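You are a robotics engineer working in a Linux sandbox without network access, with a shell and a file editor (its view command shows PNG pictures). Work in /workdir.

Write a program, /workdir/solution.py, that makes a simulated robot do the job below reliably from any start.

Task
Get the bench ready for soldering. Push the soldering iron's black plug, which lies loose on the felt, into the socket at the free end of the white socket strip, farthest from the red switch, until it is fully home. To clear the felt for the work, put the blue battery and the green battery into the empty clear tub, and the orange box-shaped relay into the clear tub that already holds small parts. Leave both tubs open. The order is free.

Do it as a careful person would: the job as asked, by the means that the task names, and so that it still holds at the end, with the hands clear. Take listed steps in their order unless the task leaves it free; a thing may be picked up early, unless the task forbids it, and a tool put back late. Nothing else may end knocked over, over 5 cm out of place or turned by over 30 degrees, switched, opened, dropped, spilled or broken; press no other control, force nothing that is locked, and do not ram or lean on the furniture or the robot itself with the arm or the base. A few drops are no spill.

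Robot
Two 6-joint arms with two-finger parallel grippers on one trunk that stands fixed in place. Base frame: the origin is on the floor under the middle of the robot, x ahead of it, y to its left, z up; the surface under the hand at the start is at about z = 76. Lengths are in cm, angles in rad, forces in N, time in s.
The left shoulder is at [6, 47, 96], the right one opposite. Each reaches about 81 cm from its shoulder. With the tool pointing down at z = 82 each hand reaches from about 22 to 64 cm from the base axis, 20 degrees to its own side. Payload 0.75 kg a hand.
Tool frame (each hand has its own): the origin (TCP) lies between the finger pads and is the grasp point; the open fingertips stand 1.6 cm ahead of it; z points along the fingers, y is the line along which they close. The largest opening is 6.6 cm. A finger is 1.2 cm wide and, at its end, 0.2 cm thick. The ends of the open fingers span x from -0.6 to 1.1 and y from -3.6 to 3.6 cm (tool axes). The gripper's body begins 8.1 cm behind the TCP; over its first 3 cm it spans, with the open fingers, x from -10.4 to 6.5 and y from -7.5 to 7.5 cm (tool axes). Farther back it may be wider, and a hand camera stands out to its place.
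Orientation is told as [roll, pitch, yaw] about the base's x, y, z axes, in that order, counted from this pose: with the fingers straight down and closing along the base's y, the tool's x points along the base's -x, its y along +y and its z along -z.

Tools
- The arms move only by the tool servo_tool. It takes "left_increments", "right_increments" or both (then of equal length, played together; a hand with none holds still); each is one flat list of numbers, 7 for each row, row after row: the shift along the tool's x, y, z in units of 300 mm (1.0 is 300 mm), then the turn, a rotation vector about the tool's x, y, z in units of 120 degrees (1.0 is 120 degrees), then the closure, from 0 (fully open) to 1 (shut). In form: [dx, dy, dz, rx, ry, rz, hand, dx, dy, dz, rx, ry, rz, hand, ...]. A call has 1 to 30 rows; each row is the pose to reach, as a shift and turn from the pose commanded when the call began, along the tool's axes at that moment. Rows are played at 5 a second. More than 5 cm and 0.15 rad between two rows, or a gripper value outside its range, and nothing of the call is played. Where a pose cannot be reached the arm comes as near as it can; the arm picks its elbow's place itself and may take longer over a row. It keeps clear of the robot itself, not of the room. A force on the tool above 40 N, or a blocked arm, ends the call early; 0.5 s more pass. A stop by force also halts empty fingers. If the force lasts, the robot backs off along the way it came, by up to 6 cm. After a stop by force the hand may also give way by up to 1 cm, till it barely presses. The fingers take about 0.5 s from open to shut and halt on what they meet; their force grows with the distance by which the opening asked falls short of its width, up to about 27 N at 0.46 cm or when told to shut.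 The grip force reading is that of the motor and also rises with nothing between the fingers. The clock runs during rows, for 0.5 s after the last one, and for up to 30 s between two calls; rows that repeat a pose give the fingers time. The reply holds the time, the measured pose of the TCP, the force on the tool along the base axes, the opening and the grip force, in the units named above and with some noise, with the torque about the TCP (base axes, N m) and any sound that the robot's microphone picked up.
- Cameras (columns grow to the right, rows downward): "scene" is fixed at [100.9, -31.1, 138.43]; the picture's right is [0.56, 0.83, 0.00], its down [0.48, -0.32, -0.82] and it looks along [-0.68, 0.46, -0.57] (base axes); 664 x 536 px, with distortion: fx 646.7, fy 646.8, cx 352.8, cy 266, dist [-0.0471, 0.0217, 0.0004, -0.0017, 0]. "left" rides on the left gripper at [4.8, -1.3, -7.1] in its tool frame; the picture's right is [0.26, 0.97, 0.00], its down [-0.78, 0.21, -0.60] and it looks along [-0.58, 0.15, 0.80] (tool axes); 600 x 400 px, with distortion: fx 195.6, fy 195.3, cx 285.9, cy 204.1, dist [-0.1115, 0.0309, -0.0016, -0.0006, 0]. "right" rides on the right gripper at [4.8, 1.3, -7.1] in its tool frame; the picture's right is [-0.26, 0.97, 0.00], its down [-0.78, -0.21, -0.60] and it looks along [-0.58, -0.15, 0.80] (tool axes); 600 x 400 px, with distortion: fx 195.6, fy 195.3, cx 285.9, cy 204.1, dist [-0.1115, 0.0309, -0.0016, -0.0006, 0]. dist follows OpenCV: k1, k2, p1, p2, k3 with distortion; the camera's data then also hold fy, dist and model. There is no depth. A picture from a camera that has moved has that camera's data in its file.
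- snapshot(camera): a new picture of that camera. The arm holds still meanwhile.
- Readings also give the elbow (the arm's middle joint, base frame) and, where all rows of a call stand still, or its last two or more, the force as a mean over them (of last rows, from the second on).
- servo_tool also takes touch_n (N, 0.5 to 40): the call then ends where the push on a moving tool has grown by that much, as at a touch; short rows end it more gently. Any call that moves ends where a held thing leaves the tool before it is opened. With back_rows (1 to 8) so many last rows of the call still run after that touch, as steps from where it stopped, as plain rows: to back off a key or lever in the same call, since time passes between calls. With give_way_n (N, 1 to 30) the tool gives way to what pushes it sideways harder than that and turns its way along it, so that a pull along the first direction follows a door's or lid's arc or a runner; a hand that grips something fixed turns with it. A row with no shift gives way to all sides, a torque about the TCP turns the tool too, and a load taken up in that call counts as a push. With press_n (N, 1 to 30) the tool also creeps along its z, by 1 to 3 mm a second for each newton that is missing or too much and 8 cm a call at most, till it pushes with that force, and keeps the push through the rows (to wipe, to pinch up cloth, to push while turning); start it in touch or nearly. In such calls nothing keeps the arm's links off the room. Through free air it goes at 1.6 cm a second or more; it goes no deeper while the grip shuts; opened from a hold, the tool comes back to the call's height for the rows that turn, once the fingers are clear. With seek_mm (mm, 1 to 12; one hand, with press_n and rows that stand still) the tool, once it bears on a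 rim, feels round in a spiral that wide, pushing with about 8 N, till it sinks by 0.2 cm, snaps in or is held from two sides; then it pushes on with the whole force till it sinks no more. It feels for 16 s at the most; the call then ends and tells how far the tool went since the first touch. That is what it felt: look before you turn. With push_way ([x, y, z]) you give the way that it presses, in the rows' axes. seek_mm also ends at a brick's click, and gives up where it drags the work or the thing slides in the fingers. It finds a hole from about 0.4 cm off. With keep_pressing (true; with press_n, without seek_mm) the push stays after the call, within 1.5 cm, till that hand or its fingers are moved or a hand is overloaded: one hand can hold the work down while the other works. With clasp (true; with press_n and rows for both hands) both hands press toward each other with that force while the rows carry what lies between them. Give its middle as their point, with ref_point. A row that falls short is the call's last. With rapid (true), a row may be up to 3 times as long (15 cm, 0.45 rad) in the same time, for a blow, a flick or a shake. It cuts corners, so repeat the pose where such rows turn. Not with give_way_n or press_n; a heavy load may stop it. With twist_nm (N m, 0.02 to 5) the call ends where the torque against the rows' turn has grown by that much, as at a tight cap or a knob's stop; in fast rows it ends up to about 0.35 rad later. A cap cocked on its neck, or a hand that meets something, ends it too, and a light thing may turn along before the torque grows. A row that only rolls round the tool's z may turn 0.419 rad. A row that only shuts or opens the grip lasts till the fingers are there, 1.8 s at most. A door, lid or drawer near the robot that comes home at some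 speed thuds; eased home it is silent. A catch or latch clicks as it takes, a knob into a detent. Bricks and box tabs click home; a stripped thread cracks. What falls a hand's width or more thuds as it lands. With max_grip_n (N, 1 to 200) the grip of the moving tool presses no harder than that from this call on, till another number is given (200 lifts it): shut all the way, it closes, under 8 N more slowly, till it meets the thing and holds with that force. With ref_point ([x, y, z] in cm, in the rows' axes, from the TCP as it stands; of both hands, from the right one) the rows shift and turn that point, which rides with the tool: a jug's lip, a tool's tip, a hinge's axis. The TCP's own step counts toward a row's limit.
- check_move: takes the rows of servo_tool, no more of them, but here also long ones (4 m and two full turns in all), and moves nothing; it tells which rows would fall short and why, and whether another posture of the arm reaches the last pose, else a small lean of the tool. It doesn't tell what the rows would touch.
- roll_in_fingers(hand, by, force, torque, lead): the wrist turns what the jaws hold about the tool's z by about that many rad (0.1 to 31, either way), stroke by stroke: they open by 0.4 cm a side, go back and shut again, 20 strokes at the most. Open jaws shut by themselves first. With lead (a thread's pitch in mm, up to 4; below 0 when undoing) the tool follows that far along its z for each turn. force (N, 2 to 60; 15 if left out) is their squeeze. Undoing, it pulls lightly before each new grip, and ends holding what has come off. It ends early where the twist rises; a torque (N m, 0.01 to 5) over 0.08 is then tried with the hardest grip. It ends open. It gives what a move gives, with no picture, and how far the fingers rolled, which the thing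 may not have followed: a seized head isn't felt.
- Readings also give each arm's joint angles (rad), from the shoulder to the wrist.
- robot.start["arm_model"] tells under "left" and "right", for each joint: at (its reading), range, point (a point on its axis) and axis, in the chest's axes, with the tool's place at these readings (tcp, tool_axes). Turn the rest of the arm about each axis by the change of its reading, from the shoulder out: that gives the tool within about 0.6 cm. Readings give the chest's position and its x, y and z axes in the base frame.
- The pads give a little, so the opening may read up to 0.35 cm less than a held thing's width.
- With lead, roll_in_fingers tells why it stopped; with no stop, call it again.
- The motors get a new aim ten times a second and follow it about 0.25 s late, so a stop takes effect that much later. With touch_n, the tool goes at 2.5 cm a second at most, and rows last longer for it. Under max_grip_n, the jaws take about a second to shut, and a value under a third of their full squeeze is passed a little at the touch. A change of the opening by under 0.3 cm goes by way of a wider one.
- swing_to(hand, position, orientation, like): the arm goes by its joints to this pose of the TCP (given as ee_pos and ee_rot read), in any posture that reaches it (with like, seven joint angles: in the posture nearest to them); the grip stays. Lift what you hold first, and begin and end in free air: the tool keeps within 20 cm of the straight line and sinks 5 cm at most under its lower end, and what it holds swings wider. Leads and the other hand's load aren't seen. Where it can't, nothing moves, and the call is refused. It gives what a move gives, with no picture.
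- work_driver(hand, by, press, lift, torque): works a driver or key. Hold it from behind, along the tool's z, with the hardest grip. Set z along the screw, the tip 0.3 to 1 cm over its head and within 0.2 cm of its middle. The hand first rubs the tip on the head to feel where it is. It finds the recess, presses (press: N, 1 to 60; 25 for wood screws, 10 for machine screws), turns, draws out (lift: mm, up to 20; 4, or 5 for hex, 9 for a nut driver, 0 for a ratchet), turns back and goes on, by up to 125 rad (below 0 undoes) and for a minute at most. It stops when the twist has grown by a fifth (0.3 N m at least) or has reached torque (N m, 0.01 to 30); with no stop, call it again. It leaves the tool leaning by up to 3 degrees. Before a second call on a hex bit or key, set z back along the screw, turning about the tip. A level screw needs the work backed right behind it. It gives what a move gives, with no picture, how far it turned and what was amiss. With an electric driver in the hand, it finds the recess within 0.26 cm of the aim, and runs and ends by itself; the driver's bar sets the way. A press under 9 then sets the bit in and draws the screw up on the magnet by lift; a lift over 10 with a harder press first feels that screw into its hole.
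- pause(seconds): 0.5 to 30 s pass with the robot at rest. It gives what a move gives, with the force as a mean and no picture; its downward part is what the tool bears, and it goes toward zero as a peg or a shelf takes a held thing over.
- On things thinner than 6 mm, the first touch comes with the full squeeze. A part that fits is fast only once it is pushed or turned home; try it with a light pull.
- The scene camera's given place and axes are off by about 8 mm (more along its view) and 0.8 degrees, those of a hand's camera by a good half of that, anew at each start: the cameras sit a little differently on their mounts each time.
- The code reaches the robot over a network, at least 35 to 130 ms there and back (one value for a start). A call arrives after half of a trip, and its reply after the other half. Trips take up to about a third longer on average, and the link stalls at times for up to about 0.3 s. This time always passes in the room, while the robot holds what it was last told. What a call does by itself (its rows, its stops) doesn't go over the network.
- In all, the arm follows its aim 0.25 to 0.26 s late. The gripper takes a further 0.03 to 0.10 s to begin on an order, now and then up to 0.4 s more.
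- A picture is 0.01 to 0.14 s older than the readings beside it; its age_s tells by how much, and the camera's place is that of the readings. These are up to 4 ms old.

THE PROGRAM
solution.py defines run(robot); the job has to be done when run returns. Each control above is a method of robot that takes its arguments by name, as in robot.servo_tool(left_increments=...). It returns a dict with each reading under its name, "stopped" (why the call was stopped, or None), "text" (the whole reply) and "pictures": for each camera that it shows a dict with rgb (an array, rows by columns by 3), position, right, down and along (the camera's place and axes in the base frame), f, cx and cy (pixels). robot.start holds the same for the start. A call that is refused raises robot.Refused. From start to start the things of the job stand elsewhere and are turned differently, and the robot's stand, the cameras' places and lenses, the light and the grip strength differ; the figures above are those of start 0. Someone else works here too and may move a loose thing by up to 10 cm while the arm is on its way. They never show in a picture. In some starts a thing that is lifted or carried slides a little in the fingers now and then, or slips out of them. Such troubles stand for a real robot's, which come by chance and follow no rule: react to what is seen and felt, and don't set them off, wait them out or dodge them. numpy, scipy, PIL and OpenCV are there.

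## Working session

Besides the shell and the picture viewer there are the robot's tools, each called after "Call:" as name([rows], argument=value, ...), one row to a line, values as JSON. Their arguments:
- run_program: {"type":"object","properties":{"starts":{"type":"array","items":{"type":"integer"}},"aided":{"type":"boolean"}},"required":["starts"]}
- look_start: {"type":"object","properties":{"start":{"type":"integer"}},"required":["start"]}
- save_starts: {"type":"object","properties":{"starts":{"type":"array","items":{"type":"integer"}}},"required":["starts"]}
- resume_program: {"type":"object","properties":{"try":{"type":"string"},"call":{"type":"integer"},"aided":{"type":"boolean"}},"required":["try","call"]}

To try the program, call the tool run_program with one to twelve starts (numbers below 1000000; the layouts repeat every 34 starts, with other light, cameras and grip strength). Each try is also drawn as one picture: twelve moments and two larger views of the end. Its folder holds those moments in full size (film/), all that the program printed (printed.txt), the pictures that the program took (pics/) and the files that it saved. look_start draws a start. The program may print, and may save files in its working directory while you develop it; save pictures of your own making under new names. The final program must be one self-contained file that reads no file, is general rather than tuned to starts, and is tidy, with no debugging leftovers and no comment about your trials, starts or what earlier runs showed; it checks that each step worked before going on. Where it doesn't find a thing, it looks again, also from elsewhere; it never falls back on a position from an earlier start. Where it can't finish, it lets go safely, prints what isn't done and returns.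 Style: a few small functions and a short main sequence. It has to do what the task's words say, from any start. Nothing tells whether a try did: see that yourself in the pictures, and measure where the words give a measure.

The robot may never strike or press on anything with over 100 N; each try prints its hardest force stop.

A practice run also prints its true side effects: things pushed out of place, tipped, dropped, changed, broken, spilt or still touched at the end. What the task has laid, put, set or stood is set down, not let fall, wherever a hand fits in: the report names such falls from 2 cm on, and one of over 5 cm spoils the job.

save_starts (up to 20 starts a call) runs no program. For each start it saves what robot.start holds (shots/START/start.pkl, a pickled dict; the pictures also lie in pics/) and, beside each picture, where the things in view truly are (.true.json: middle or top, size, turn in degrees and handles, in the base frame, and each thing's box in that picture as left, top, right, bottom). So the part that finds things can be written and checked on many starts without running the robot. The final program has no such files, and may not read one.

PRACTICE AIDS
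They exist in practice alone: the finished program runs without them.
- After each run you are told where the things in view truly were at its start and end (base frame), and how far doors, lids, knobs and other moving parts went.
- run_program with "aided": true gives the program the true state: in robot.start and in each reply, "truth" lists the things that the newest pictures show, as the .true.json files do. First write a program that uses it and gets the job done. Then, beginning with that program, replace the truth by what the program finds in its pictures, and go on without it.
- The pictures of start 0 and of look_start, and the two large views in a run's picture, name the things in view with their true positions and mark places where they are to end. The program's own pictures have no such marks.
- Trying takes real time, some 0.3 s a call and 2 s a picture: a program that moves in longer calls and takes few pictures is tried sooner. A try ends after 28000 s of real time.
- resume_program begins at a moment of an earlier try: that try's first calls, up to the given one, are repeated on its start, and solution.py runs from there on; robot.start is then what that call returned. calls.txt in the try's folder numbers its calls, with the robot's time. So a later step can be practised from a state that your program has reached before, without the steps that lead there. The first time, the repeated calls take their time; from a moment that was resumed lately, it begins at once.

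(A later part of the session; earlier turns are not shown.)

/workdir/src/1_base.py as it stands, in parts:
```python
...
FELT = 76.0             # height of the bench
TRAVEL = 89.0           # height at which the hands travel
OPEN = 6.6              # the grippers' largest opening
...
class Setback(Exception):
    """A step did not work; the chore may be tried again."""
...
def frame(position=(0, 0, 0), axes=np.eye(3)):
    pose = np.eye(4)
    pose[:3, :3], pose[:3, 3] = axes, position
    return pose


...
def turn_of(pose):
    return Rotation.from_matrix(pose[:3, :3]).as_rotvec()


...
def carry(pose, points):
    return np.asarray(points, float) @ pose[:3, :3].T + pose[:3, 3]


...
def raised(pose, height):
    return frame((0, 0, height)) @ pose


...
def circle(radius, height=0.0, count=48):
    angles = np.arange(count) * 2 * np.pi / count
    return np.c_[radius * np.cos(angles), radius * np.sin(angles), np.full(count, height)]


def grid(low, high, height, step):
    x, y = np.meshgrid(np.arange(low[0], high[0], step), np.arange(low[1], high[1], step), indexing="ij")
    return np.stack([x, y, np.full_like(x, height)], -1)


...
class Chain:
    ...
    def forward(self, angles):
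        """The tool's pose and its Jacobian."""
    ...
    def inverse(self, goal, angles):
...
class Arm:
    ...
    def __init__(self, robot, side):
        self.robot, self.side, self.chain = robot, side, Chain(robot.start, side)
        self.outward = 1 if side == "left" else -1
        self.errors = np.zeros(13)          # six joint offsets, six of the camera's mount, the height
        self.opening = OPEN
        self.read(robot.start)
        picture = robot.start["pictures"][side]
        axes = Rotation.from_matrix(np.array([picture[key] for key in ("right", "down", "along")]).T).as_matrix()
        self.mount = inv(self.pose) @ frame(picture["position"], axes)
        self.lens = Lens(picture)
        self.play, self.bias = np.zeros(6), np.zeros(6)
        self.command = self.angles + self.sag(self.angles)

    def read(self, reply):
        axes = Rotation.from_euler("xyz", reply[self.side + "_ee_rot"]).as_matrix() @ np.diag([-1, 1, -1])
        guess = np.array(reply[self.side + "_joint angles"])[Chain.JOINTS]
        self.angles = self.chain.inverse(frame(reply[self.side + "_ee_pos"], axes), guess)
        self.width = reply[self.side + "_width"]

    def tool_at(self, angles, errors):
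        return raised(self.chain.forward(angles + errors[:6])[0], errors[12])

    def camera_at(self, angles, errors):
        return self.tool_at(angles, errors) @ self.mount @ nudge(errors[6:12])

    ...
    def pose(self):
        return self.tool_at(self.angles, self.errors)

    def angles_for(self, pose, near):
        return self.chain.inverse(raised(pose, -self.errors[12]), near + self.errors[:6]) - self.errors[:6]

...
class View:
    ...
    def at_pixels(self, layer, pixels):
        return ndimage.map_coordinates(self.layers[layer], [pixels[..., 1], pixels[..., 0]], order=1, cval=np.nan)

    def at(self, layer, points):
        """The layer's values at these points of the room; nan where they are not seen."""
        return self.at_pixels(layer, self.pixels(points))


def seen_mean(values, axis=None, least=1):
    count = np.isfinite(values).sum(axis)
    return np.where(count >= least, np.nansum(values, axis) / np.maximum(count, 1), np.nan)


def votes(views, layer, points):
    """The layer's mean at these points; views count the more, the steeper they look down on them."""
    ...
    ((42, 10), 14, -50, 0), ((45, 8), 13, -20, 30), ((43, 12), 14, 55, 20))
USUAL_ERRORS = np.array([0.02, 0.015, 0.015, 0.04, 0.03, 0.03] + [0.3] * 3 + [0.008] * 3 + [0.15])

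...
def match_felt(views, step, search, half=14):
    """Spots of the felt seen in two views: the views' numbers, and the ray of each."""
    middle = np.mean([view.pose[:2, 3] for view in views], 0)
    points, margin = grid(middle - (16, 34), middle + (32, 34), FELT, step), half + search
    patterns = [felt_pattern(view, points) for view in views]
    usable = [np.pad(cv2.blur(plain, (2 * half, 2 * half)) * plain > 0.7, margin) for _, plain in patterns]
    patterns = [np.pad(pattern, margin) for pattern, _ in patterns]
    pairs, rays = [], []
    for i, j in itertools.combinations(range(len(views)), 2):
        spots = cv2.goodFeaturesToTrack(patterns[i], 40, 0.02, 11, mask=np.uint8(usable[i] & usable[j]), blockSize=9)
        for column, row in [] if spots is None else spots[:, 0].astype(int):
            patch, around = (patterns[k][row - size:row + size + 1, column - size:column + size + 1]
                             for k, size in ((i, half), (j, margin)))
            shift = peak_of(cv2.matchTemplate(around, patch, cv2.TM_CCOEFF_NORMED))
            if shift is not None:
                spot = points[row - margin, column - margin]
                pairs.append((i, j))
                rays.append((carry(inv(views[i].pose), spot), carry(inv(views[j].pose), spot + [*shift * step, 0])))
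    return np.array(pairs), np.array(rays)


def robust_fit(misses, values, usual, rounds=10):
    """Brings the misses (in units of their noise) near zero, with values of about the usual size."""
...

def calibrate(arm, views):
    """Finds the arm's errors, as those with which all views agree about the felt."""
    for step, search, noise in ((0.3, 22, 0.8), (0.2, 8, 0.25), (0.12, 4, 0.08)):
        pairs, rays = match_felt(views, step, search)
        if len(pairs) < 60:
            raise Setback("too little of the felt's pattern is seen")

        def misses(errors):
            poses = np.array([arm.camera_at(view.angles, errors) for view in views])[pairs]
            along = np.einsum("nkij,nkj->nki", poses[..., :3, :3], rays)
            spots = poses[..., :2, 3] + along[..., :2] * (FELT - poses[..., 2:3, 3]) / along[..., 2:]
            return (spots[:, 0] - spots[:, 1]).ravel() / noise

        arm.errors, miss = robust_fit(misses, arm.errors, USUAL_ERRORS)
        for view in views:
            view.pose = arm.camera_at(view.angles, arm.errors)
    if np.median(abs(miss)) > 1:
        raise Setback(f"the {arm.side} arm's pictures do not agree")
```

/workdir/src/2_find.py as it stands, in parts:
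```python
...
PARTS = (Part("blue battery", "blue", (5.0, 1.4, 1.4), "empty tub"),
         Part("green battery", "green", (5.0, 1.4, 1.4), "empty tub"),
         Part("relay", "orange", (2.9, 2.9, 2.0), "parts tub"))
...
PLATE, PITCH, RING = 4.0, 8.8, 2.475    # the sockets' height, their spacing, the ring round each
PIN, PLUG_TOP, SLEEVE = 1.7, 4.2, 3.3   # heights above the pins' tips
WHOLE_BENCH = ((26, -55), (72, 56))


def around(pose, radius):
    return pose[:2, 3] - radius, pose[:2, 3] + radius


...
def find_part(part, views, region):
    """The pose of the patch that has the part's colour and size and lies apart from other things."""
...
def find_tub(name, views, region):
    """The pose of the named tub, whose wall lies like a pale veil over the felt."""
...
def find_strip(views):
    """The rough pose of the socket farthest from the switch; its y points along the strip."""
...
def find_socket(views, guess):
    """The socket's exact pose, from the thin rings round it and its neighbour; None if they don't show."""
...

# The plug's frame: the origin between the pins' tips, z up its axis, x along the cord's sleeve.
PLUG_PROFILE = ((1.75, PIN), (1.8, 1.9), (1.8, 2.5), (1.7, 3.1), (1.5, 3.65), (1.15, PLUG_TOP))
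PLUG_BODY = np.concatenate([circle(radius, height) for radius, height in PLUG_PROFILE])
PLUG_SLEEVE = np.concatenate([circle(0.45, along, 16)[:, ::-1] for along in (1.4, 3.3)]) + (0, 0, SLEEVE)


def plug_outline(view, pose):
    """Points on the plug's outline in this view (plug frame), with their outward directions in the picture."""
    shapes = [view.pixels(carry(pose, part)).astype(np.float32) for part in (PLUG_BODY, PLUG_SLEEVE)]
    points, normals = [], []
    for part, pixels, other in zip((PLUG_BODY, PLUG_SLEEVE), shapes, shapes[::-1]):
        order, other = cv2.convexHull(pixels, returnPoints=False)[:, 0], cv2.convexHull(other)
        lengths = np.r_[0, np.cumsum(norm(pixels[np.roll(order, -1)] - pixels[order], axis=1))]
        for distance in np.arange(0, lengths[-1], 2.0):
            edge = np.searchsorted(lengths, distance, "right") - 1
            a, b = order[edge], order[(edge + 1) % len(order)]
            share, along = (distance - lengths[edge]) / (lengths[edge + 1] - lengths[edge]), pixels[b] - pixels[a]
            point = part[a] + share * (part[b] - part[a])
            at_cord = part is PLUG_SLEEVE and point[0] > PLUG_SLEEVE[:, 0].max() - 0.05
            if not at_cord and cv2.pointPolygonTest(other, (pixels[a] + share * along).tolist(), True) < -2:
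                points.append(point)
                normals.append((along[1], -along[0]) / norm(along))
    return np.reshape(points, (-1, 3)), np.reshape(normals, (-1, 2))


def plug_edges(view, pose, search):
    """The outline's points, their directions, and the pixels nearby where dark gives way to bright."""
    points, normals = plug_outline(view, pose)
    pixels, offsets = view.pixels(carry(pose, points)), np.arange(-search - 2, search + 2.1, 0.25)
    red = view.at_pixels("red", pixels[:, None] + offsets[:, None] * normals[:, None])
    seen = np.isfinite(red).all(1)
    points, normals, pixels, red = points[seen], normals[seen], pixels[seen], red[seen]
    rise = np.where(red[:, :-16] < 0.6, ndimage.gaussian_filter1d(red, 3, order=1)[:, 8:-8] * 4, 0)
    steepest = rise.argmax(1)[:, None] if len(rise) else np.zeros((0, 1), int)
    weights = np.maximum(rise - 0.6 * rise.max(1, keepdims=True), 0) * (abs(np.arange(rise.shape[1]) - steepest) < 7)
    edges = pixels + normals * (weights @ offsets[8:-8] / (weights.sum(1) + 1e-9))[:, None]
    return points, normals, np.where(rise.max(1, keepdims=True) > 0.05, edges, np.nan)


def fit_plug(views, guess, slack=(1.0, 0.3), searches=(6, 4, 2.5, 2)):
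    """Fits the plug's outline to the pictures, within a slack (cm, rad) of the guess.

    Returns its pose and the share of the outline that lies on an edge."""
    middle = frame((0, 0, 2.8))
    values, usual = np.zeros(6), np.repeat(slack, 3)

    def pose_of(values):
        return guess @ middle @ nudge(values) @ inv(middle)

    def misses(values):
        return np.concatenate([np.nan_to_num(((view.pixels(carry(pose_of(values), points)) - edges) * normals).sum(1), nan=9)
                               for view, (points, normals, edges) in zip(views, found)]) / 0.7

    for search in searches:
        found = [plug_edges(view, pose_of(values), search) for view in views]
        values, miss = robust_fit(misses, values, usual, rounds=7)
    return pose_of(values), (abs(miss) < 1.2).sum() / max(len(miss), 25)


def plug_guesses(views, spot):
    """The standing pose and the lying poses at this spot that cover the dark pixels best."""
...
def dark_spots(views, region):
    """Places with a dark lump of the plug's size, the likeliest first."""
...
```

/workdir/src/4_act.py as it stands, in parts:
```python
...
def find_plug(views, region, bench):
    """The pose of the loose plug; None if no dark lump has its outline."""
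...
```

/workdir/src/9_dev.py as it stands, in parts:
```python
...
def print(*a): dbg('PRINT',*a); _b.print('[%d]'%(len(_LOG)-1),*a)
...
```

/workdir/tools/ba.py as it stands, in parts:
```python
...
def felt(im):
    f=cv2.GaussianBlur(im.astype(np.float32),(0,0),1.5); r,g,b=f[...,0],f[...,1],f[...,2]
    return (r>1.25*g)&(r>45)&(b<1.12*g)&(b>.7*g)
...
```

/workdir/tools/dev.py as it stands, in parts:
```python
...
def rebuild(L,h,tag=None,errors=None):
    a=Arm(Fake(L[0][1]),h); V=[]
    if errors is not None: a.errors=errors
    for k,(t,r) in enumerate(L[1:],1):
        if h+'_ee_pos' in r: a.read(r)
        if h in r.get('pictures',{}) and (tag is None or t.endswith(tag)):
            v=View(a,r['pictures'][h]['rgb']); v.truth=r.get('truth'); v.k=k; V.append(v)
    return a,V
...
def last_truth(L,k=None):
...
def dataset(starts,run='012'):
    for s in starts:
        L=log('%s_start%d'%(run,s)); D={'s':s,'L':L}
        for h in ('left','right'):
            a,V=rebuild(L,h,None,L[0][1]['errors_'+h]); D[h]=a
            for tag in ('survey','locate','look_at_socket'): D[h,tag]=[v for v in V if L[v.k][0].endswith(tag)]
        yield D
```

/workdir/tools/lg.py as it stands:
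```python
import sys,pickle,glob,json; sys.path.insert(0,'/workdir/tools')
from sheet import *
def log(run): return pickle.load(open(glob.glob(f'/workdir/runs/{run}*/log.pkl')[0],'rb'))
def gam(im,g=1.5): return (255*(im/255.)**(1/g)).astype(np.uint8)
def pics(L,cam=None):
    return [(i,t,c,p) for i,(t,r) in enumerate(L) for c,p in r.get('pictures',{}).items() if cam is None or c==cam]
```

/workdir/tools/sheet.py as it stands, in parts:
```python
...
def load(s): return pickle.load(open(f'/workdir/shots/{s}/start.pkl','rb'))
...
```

```bash
cd /workdir && python - <<'E'
p='/workdir/src/2_find.py'; s=open(p).read()
a=s.index("# The plug's frame"); b=s.index('def fit_plug')
s=s[:a]+'''# The plug's frame: the origin between the pins' tips, z up its axis, x along the cord's sleeve.
PLUG_PROFILE = ((1.73, 1.61), (1.74, 2.0), (1.68, 2.5), (1.58, 3.13), (1.46, 3.64), (1.1, 4.15))
PLUG_BODY = np.concatenate([circle(radius, height) for radius, height in PLUG_PROFILE])
PLUG_FACE = circle(*PLUG_PROFILE[-1], 36)
PLUG_SLEEVE = np.concatenate([circle(0.47, along, 16)[:, ::-1] for along in (1.4, 3.3)]) + (0, 0, SLEEVE)


def plug_outline(view, pose):
    """Points on the plug's edges in this view (plug frame), and the way from dark to bright at each."""
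    shapes = [view.pixels(carry(pose, part)).astype(np.float32) for part in (PLUG_BODY, PLUG_SLEEVE)]
    points, ways = [], []
    for part, pixels, other in zip((PLUG_BODY, PLUG_SLEEVE), shapes, shapes[::-1]):
        order, other = cv2.convexHull(pixels, returnPoints=False)[:, 0], cv2.convexHull(other)
        lengths = np.r_[0, np.cumsum(norm(pixels[np.roll(order, -1)] - pixels[order], axis=1))]
        for distance in np.arange(0, lengths[-1], 2.0):
            edge = np.searchsorted(lengths, distance, "right") - 1
            a, b = order[edge], order[(edge + 1) % len(order)]
            share, along = (distance - lengths[edge]) / (lengths[edge + 1] - lengths[edge]), pixels[b] - pixels[a]
            point = part[a] + share * (part[b] - part[a])
            at_cord = part is PLUG_SLEEVE and point[0] > PLUG_SLEEVE[:, 0].max() - 0.05
            if not at_cord and cv2.pointPolygonTest(other, (pixels[a] + share * along).tolist(), True) < -2:
                points.append(point)
                ways.append(along)
    face, sight = view.pixels(carry(pose, PLUG_FACE)), carry(inv(pose), view.pose[:3, 3]) - PLUG_FACE
    against_body = (sight * (PLUG_FACE * (1, 1, 0) + (0, 0, 1))).sum(1) > 0.4 * norm(sight, axis=1)
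    points += list(PLUG_FACE[against_body & (sight[:, 2] > 0)])
    ways += list((np.roll(face, -1, 0) - np.roll(face, 1, 0))[against_body & (sight[:, 2] > 0)])
    normals = np.reshape(ways, (-1, 2))[:, ::-1] * (1, -1)
    return np.reshape(points, (-1, 3)), normals / (norm(normals, axis=1, keepdims=True) + 1e-9)


def plug_edges(view, pose, search):
    """The outline's points, their directions, and the pixels nearby where dark gives way to bright."""
    points, normals = plug_outline(view, pose)
    pixels, offsets = view.pixels(carry(pose, points)), np.arange(-search - 2, search + 2.1, 0.25)
    red = view.at_pixels("red", pixels[:, None] + offsets[:, None] * normals[:, None])
    seen = np.isfinite(red).all(1)
    points, normals, pixels, red = points[seen], normals[seen], pixels[seen], red[seen]
    rise = np.where(red[:, :-16] < 0.6, ndimage.gaussian_filter1d(red, 3, order=1)[:, 8:-8] * 4, 0)
    steepest = rise.argmax(1)[:, None] if len(rise) else np.zeros((0, 1), int)
    weights = np.maximum(rise - 0.6 * rise.max(1, keepdims=True), 0) * (abs(np.arange(rise.shape[1]) - steepest) < 7)
    edges = pixels + normals * (weights @ offsets[8:-8] / (weights.sum(1) + 1e-9))[:, None]
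    return points, normals, np.where(rise.max(1, keepdims=True) > 0.03, edges, np.nan)


'''+s[b:]
s=s.replace("PIN, PLUG_TOP, SLEEVE = 1.7, 4.2, 3.3 ","PIN, PLUG_TOP, SLEEVE = 1.7, 4.2, 3.1 ")
open(p,'w').write(s)
E
cat > /tmp/a.py <<'E'
exec(open('/workdir/tools/dev.py').read())
import pickle
q,REF=pickle.load(open('/tmp/q.pkl','rb'))
def err(p,r):
    d=inv(r)@p; return '%s %s'%(d[:3,3],np.degrees(turn_of(d)).round(1))
for D,ref in zip(dataset(range(68,80)),REF):
    V=D['left','survey']; t0=time.time()
    st=find_strip(V); so=find_socket(D['left','look_at_socket'][:3],st) if st is not None else None
    sp=dark_spots(V,WHOLE_BENCH)
    rank=[i for i,x in enumerate(sp) if norm(x-ref[:2,3])<1.5]
    out=[]
    for spot in sp[:5]:
        nearest = sorted(V, key=lambda view: norm(view.pose[:3, 3] - (*spot, FELT)) + 99 * np.isnan(view.at("dark", [(*spot, FELT + 3)])[0]))[:4]
        out.append('(%.0f,%.0f):'%tuple(spot)+'/'.join('%.2f'%fit_plug(nearest,g)[1] for g in plug_guesses(nearest,spot)))
    print(D['s'],'strip-sock',None if so is None else (inv(so)@st)[:2,3],rank,' '.join(out),round(time.time()-t0))
    V=D['left','locate'][6:8]
    p=find_plug(V,around(ref,9),None); print('     locate',None if p is None else err(p,ref),fit_plug(V,p)[1])
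E
time python /tmp/a.py
```

```text
68 strip-sock [-1.49 -0.12] [0] (49,1):0.87/0.32/0.31/0.33 (67,39):0.73/0.58/0.63/0.55 (63,-7):0.73/0.47/0.31/0.52 (29,-1):0.07/0.11/0.14/0.13 (68,6):0.24/0.15/0.15/0.26 3
     locate [ 0.04 -0.02  0.02] [-0.2 -0.7 -0.2] 0.8820224719101124
69 strip-sock [-1.52 -0.26] [1] (67,41):0.73/0.35/0.44/0.34 (61,13):0.75/0.34/0.32/0.34 (31,10):0.15/0.16/0.09/0.27 (64,-5):0.65/0.52/0.53/0.45 (30,17):0.17/0.07/0.15/0.22 3
     locate [ 0.01 -0.   -0.15] [ 0.5  0.7 -0.8] 0.8351648351648352
70 strip-sock [-1.53  0.33] [0] (51,2):0.85/0.38/0.80/0.77 (72,-37):0.65/0.44/0.34/0.47 (67,33):0.73/0.52/0.30/0.30 (72,0):0.14/0.40/0.31/0.15 (62,-12):0.62/0.37/0.39/0.33 3
     locate [ 0.05 -0.   -0.07] [-0.4 -0.   0. ] 0.9139784946236559
71 strip-sock [-1.55 -0.05] [0] (45,-2):0.82/0.32/0.32/0.33 (67,38):0.63/0.57/0.50/0.43 (62,-8):0.76/0.42/0.47/0.68 (72,5):0.20/0.21/0.25/0.18 (72,-31):0.26/0.26/0.25/0.30 3
     locate [-0.01 -0.03 -0.01] [-0.3  0.4 -0.1] 0.9157894736842105
72 strip-sock [-1.15  0.05] [1] (66,37):0.77/0.56/0.34/0.28 (57,11):0.83/0.29/0.46/0.31 (60,-9):0.42/0.36/0.37/0.38 (26,-1):0.12/0.09/0.11/0.06 (68,-38):0.62/0.66/0.72/0.76 3
     locate [ 0.06 -0.01 -0.06] [-0.5 -0.4  0. ] 0.8640776699029126
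73 strip-sock [-1.37 -0.01] [0] (56,6):0.76/0.23/0.28/0.30 (67,37):0.67/0.58/0.50/0.58 (61,-8):0.58/0.45/0.56/0.54 (26,0):0.11/0.12/0.06/0.12 (72,4):0.14/0.48/0.27/0.49 3
     locate [-0.02 -0.   -0.01] [ 0.1  0.2 -0.4] 0.8854166666666666
74 strip-sock [-1.58  0.27] [0] (47,5):0.81/0.31/0.31/0.19 (72,-36):0.38/0.29/0.36/0.46 (67,33):0.74/0.33/0.37/0.53 (62,-12):0.61/0.46/0.59/0.63 (72,0):0.14/0.30/0.34/0.28 3
     locate [-0.03  0.02 -0.08] [ 0.6  0.2 -0.1] 0.8507462686567164
75 strip-sock [-1.44 -0.04] [0] (46,-1):0.92/0.23/0.38/0.19 (67,38):0.77/0.51/0.48/0.43 (72,5):0.17/0.42/0.42/0.41 (62,-8):0.71/0.42/0.49/0.45 (28,0):0.07/0.08/0.07/0.07 3
     locate [ 0.01  0.01 -0.02] [ 0.1 -0.6  0.2] 0.9106145251396648
76 strip-sock [-1.5   0.16] [0] (53,-3):0.80/0.61/0.40/0.65 (67,33):0.73/0.52/0.31/0.33 (72,1):0.20/0.42/0.28/0.26 (61,-12):0.62/0.35/0.43/0.46 (67,2):0.20/0.14/0.34/0.23 3
     locate [ 0.01  0.02 -0.02] [ 0.7 -0.1 -0. ] 0.84
77 strip-sock [-1.4  -0.23] [0] (58,12):0.82/0.25/0.40/0.42 (67,39):0.75/0.55/0.57/0.47 (72,-33):0.75/0.53/0.51/0.24 (63,-6):0.68/0.52/0.50/0.53 (29,10):0.19/0.15/0.23/0.22 3
     locate [ 0.04 -0.05 -0.08] [-0.7 -0.3  0.3] 0.7908163265306123
78 strip-sock [-1.58  0.03] [0] (49,1):0.81/0.21/0.32/0.26 (67,35):0.66/0.30/0.40/0.28 (26,10):0.36/0.27/0.22/0.55 (64,-10):0.61/0.43/0.51/0.42 (29,1):0.06/0.19/0.10/0.14 3
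     locate [ 0.09 -0.01  0.11] [ 0.1 -0.3 -0. ] 0.839572192513369
79 strip-sock [-1.54  0.06] [0] (49,-4):0.86/0.34/0.77/0.62 (66,30):0.70/0.43/0.49/0.65 (59,-15):0.64/0.63/0.68/0.65 (72,-30):0.33/0.56/0.48/0.33 (26,10):0.10/0.19/0.18/0.24 3
     locate [-0.11 -0.02 -0.12] [ 0.9  0.3 -1. ] 0.8235294117647058
real	0m54.202s
user	0m52.753s
sys	0m0.735s
```

```bash
cd /workdir && python - <<'E'
p='/workdir/src/1_base.py'; s=open(p).read()
a=s.index("def calibrate")
s=s[:a]+'''def calibrate(arms, views):
    """Finds the arms' errors, as those with which all views agree about the felt."""
    errors = np.zeros(len(arms) * len(USUAL_ERRORS))

    def poses_with(errors):
        shares = dict(zip(arms, np.split(errors, len(arms))))
        return np.array([view.arm.camera_at(view.angles, shares[view.arm]) for view in views])

    def misses(errors):
        poses = poses_with(errors)[pairs]
        along = np.einsum("nkij,nkj->nki", poses[..., :3, :3], rays)
        spots = poses[..., :2, 3] + along[..., :2] * (FELT - poses[..., 2:3, 3]) / along[..., 2:]
        return (spots[:, 0] - spots[:, 1]).ravel() / noise

    for step, search, noise in ((0.3, 22, 0.8), (0.2, 10, 0.25), (0.12, 4, 0.08)):
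        pairs, rays = match_felt(views, step, search)
        if len(pairs) < 120:
            raise Setback("too little of the felt's pattern is seen")
        errors, miss = robust_fit(misses, errors, np.tile(USUAL_ERRORS, len(arms)))
        for view, pose in zip(views, poses_with(errors)):
            view.pose = pose
    if np.median(abs(miss)) > 1:
        raise Setback("the pictures of the felt do not agree")
    for arm, share in zip(arms, np.split(errors, len(arms))):
        arm.errors = share
'''
s=s.replace('''    middle = np.mean([view.pose[:2, 3] for view in views], 0)
    points, margin = grid(middle - (16, 34), middle + (32, 34), FELT, step), half + search
''','''    points, margin = grid(*WHOLE_BENCH, FELT, step), half + search
''')
s=s.replace('''TRAVEL = 89.0 ''','''WHOLE_BENCH = ((26, -55), (72, 56))     # corners of the part of it that is within reach
TRAVEL = 89.0 ''')
open(p,'w').write(s)
p='/workdir/src/2_find.py'; s=open(p).read()
s=s.replace('WHOLE_BENCH = ((26, -55), (72, 56))\n','')
open(p,'w').write(s)
E
cat > /tmp/a.py <<'E'
exec(open('/workdir/tools/dev.py').read())
import pickle
_mf=match_felt
def match_felt(views,*a):
    p,r=_mf(views,*a); print('  n',len(p),'cross',int(((p[:,0]<11)&(p[:,1]>=11)).sum()),end=''); return p,r
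for s in map(int,sys.argv[1:]):
    L=log('012_start%d'%s); A=[];V=[]
    for h in ('left','right'):
        a,v=rebuild(L,h,'survey'); A.append(a); V+=v
    t0=time.time(); calibrate(A,V); t1=time.time()
    T=last_truth(L,V[-1].k+1)
    pickle.dump([a.errors for a in A],open('/workdir/view/err_012_%d.pkl'%s,'wb'))
    out=[]
    for part in PARTS:
        p=find_part(part,V,WHOLE_BENCH)
        out.append(None if p is None else min([p[:2,3]-t['centre'][:2] for n,t in T.items() if 'batt' in n or 'power relay' in n],key=norm))
    for n,tn in (('empty tub','lidded spare tub'),('parts tub','clear parts tub')):
        p=find_tub(n,V,WHOLE_BENCH); out.append(None if p is None else p[:2,3]-T[tn]['centre'][:2])
    print('\n',s,round(t1-t0),round(time.time()-t1),np.degrees([a.errors[0] for a in A]),[abs(a.errors-L[0][1]['errors_'+a.side])[1:].max().round(2).item() for a in A],*out)
E
(python /tmp/a.py 68 69 70 71 72 73 > /tmp/o1 & python /tmp/a.py 74 75 76 77 78 79 > /tmp/o2; wait; cat /tmp/o1 /tmp/o2)
```

```text
  n 1227 cross 283  n 3523 cross 1247  n 4500 cross 1599
 68 13 6 [-0.46  0.24] [0.07, 0.02] [0.9  0.11] [0.91 0.26] [1.29 0.44] [0.7 0.1] [1.  0.4]
  n 1494 cross 459  n 4738 cross 2014  n 5774 cross 2356
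 69 14 6 [1.67 0.04] [0.07, 0.03] [0.26 0.48] [0.18 0.76] [0.7  0.43] [-0.1  0.4] [0.4 0.6]
  n 2178 cross 822  n 4440 cross 1710  n 5344 cross 2215
 70 14 6 [0.4  0.34] [0.05, 0.05] [0.02 0.18] [0.39 0.36] [0.36 0.06] [-0.1  0. ] [0.2 0.2]
  n 1584 cross 411  n 4047 cross 1463  n 5271 cross 2051
 71 14 6 [ 0.24 -1.29] [0.04, 0.02] [-0.42 -0.02] [-0.11 -0.3 ] [-0.64 -0.28] [-0.2 -0.1] [-0.4 -0.2]
  n 1553 cross 440  n 4287 cross 1587  n 5325 cross 2120
 72 14 6 [-0.04 -0.1 ] [0.06, 0.06] [-0.94 -0.46] [-0.34 -0.47] [-1.02 -0.4 ] [-0.7 -0.6] [-1.  -0.6]
  n 1743 cross 509  n 4487 cross 1710  n 5756 cross 2320
 73 14 5 [-0.95  0.24] [0.03, 0.02] [ 0.1  -0.02] [-0.1   0.02] [-0.24 -0.09] [-0.3 -0.4] [-0.  0.]
  n 1189 cross 309  n 3761 cross 1424  n 4860 cross 1890
 74 14 6 [ 0.1  -1.39] [0.02, 0.13] [0.03 0.33] [0.05 0.44] [0.1 0.1] [-1.7  9. ] [-0.   0.4]
  n 1339 cross 393  n 3899 cross 1368  n 4887 cross 1634
 75 13 7 [-0.39  0.11] [0.04, 0.1] [ 0.62 -0.1 ] [0.68 0.06] [ 0.39 -0.19] [ 0.6 -0.1] [0.6 0. ]
  n 1516 cross 487  n 4120 cross 1630  n 5268 cross 2195
 76 14 6 [0.86 1.06] [0.04, 0.05] [-0.52 -0.19] [-0.48 -0.27] [-0.64 -0.5 ] [-0.7 -0.4] [-0.6 -0.2]
  n 1763 cross 491  n 4913 cross 2049  n 5946 cross 2608
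 77 14 6 [0.54 0.19] [0.06, 0.3] [0.08 0.1 ] [0.07 0.04] [ 0.24 -0.26] [-0.1  0. ] [0.2 0.2]
  n 1342 cross 395  n 4475 cross 1799  n 5524 cross 2280
 78 14 6 [ 1.01 -1.  ] [0.08, 0.04] [-0.38  0.68] [-0.33  0.55] [-0.44  0.34] [-0.4  0.6] [-0.2  0.6]
  n 1252 cross 402  n 4267 cross 1729  n 5433 cross 2287
 79 14 5 [-2.4   1.13] [0.07, 0.03] [-0.38 -0.29] [-0.46 -0.36] [-0.48 -0.23] [-0.6 -0.5] [-0.4 -0.2]
```

```bash
cd /workdir && python - <<'E'
p='/workdir/src/1_base.py'; s=open(p).read()
s=s.replace("self.errors = np.zeros(13)          # six joint offsets, six of the camera's mount, the height","self.errors = np.zeros(15)          # six joint offsets, six of the camera's mount, three of the shoulder's place")
s=s.replace("return raised(self.chain.forward(angles + errors[:6])[0], errors[12])","return frame(errors[12:]) @ self.chain.forward(angles + errors[:6])[0]")
s=s.replace("self.chain.inverse(raised(pose, -self.errors[12]), near","self.chain.inverse(frame(-self.errors[12:]) @ pose, near")
s=s.replace("[0.008] * 3 + [0.15])","[0.008] * 3 + [0.2] * 3)")
open(p,'w').write(s)
p='/workdir/tools/dev.py'; s=open(p).read()
s=s.replace("if errors is not None: a.errors=errors","if errors is not None: a.errors=errors if len(errors)==15 else np.r_[errors[:12],0,0,errors[12]]")
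open(p,'w').write(s)
E
sed -i "s/\[abs(a.errors-L\[0\]\[1\]\['errors_'+a.side\])\[1:\].max().round(2).item() for a in A\]/[abs(a.errors[6:9]-L[0][1]['errors_'+a.side][6:9]).max().round(2).item() for a in A],A[0].errors[12:],A[1].errors[12:]/" /tmp/a.py
(python /tmp/a.py 68 69 70 71 72 73 > /tmp/o1 & python /tmp/a.py 74 75 76 77 78 79 > /tmp/o2; wait; cat /tmp/o1 /tmp/o2 | grep -v cross)
```

```text
 68 12 5 [-0.49  0.28] [0.02, 0.03] [-0.03 -0.   -0.12] [ 0.03  0.   -0.19] [0.9  0.13] [0.9  0.26] [1.32 0.47] [0.7 0.3] [1.  0.4]
 69 12 5 [ 1.55 -0.05] [0.03, 0.01] [-0.02 -0.21  0.16] [ 0.02  0.21 -0.21] [0.34 0.45] [0.16 0.69] [0.62 0.5 ] [-0.1  0.4] [0.4 0.6]
 70 13 5 [0.35 0.27] [0.03, 0.01] [-0.01 -0.1  -0.03] [ 0.01  0.1  -0.19] [0.02 0.12] [0.37 0.35] [0.35 0.09] [0.1 0. ] [0.2 0.2]
 71 13 5 [ 0.28 -1.15] [0.04, 0.01] [-0.02  0.16  0.25] [ 0.02 -0.16  0.2 ] [-0.46  0.03] [-0.12 -0.2 ] [-0.62 -0.34] [-0.2 -0.1] [-0.4  0. ]
 72 12 4 [-0.02 -0.08] [0.01, 0.03] [0.   0.03 0.29] [-0.   -0.03  0.31] [-0.94 -0.47] [-0.33 -0.47] [-1.03 -0.46] [-0.7 -0.6] [-1.  -0.6]
 73 12 6 [-0.91  0.26] [0.01, 0.01] [0.01 0.04 0.  ] [-0.01 -0.04 -0.14] [ 0.07 -0.03] [-0.1   0.03] [-0.22 -0.1 ] [-0.3 -0.4] [-0.  0.]
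 74 12 5 [ 0.17 -1.14] [0.01, 0.05] [-0.03  0.26  0.31] [ 0.03 -0.26  0.38] [-0.08  0.38] [0.   0.58] [0.22 0.1 ] [-1.9  9.2] [-0.   0.6]
 75 13 5 [-0.45  0.07] [0.01, 0.01] [-0.02 -0.1   0.13] [ 0.02  0.1  -0.42] [ 0.62 -0.1 ] [0.66 0.02] [ 0.41 -0.15] [ 0.6 -0.3] [0.6 0. ]
 76 12 5 [0.8  1.01] [0.02, 0.01] [-0.01 -0.08  0.26] [0.01 0.08 0.11] [-0.48 -0.21] [-0.47 -0.26] [-0.65 -0.48] [-0.7 -0.4] [-0.6 -0.2]
 77 12 5 [0.49 0.04] [0.01, 0.01] [ 0.02 -0.2  -0.05] [-0.02  0.2  -0.37] [0.09 0.04] [ 0.07 -0.01] [ 0.16 -0.23] [-0.1 -0.2] [0.2 0.2]
 78 12 4 [ 0.98 -0.88] [0.01, 0.03] [-0.06  0.08  0.15] [ 0.06 -0.08  0.27] [-0.39  0.73] [-0.32  0.63] [-0.44  0.34] [-0.4  0.6] [-0.2  0.6]
 79 13 5 [-2.29  1.1 ] [0.03, 0.01] [0.06 0.08 0.24] [-0.06 -0.08 -0.13] [-0.39 -0.39] [-0.46 -0.42] [-0.48 -0.29] [-0.6 -0.5] [-0.4 -0.4]
```

```bash
cd /workdir && python - <<'E'
p='/workdir/tools/dev.py'; s=open(p).read()
s=s.replace("a,V=rebuild(L,h,None,L[0][1]['errors_'+h]); D[h]=a","a,V=rebuild(L,h,None,pickle.load(open('/workdir/view/err_012_%d.pkl'%s,'rb'))[h=='right'] if run=='012' else L[0][1]['errors_'+h]); D[h]=a")
open(p,'w').write(s)
E
cat > /tmp/a.py <<'E'
exec(open('/workdir/tools/dev.py').read())
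INS = np.r_[PLUG_BODY[::7] * (0.85, 0.85, 1), np.linspace((2, 0, SLEEVE), (3.8, 0, SLEEVE), 20)]
for D in dataset(map(int,sys.argv[1:])):
    V=D['left','survey']+D['right','survey']; t0=time.time(); T=last_truth(D['L'],V[-1].k+1)
    st=find_strip(V); so=find_socket(D['left','look_at_socket'][:3],st) if st is not None else None
    sp=dark_spots(V,WHOLE_BENCH)
    out=[]
    for spot in sp[:5]:
        nearest = sorted(V, key=lambda view: norm(view.pose[:3, 3] - (*spot, FELT)) + 99 * np.isnan(view.at("dark", [(*spot, FELT + 3)])[0]))[:4]
        R=[fit_plug(nearest,g) for g in plug_guesses(nearest,spot)]
        sc=[sh*seen_mean(votes(nearest,'dark',carry(p,INS))) for p,sh in R]
        out.append('*'*int(norm(spot-T['soldering iron plug']['centre'][:2])<2.5)+'(%.0f,%.0f):%.2f/%.2f'%(*spot,sc[0],max(sc[1:])))
    print(D['s'],None if so is None else (inv(so)@st)[:2,3],' '.join(out),round(time.time()-t0))
E
(python /tmp/a.py 68 69 70 71 72 73 > /tmp/o1 & python /tmp/a.py 74 75 76 77 78 79 > /tmp/o2; wait; cat /tmp/o1 /tmp/o2)
```

```text
68 [-1.29 -0.04] *(49,1):0.74/0.24 (72,-38):0.24/0.35 (67,38):0.69/0.43 (36,-50):0.26/0.29 (29,-28):0.07/0.06 3
69 [-1.5  -0.35] (67,39):0.55/0.34 *(60,10):0.59/0.21 (72,6):0.07/0.19 (36,-48):0.14/0.29 (29,-28):0.11/0.04 3
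70 [-1.45  0.13] *(51,2):0.52/0.29 (36,-55):0.12/0.22 (67,33):0.58/0.33 (72,0):0.05/0.21 (29,-29):0.03/0.06 3
71 [-1.51  0.05] *(45,-2):0.75/0.37 (67,38):0.61/0.45 (35,-50):0.18/0.20 (72,5):0.06/0.11 (72,-35):0.50/0.55 3
72 [-1.16 -0.08] (34,-51):0.18/0.38 (66,37):0.61/0.54 *(57,11):0.65/0.23 (68,-39):0.20/0.14 (26,-31):0.08/0.05 3
73 [-1.38 -0.12] *(57,7):0.62/0.27 (67,38):0.53/0.40 (72,5):0.05/0.23 (35,-51):0.18/0.24 (28,-28):0.03/0.07 3
74 [-1.6   0.08] *(47,6):0.71/0.25 (35,-55):0.15/0.29 (66,33):0.71/0.33 (72,1):0.05/0.24 (47,-17):0.16/0.15 3
75 [-1.5  -0.14] *(46,-1):0.74/0.35 (67,38):0.64/0.46 (36,-50):0.20/0.22 (72,-37):0.35/0.36 (29,-28):0.03/0.04 3
76 [-1.79  0.16] (34,-55):0.16/0.29 *(53,-4):0.62/0.52 (66,32):0.59/0.38 (69,-43):0.25/0.25 (47,-18):0.14/0.16 3
77 [-1.46 -0.17] *(57,11):0.72/0.30 (67,38):0.61/0.43 (72,5):0.07/0.15 (35,-50):0.17/0.31 (72,-36):0.33/0.31 3
78 [-1.64  0.15] *(48,-1):0.71/0.30 (66,33):0.64/0.37 (72,1):0.06/0.21 (72,-39):0.43/0.56 (36,-55):0.07/0.20 3
79 [-1.61  0.17] *(51,-2):0.69/0.51 (66,32):0.67/0.41 (36,-55):0.16/0.23 (28,-29):0.02/0.04 (47,-18):0.16/0.16 3
```

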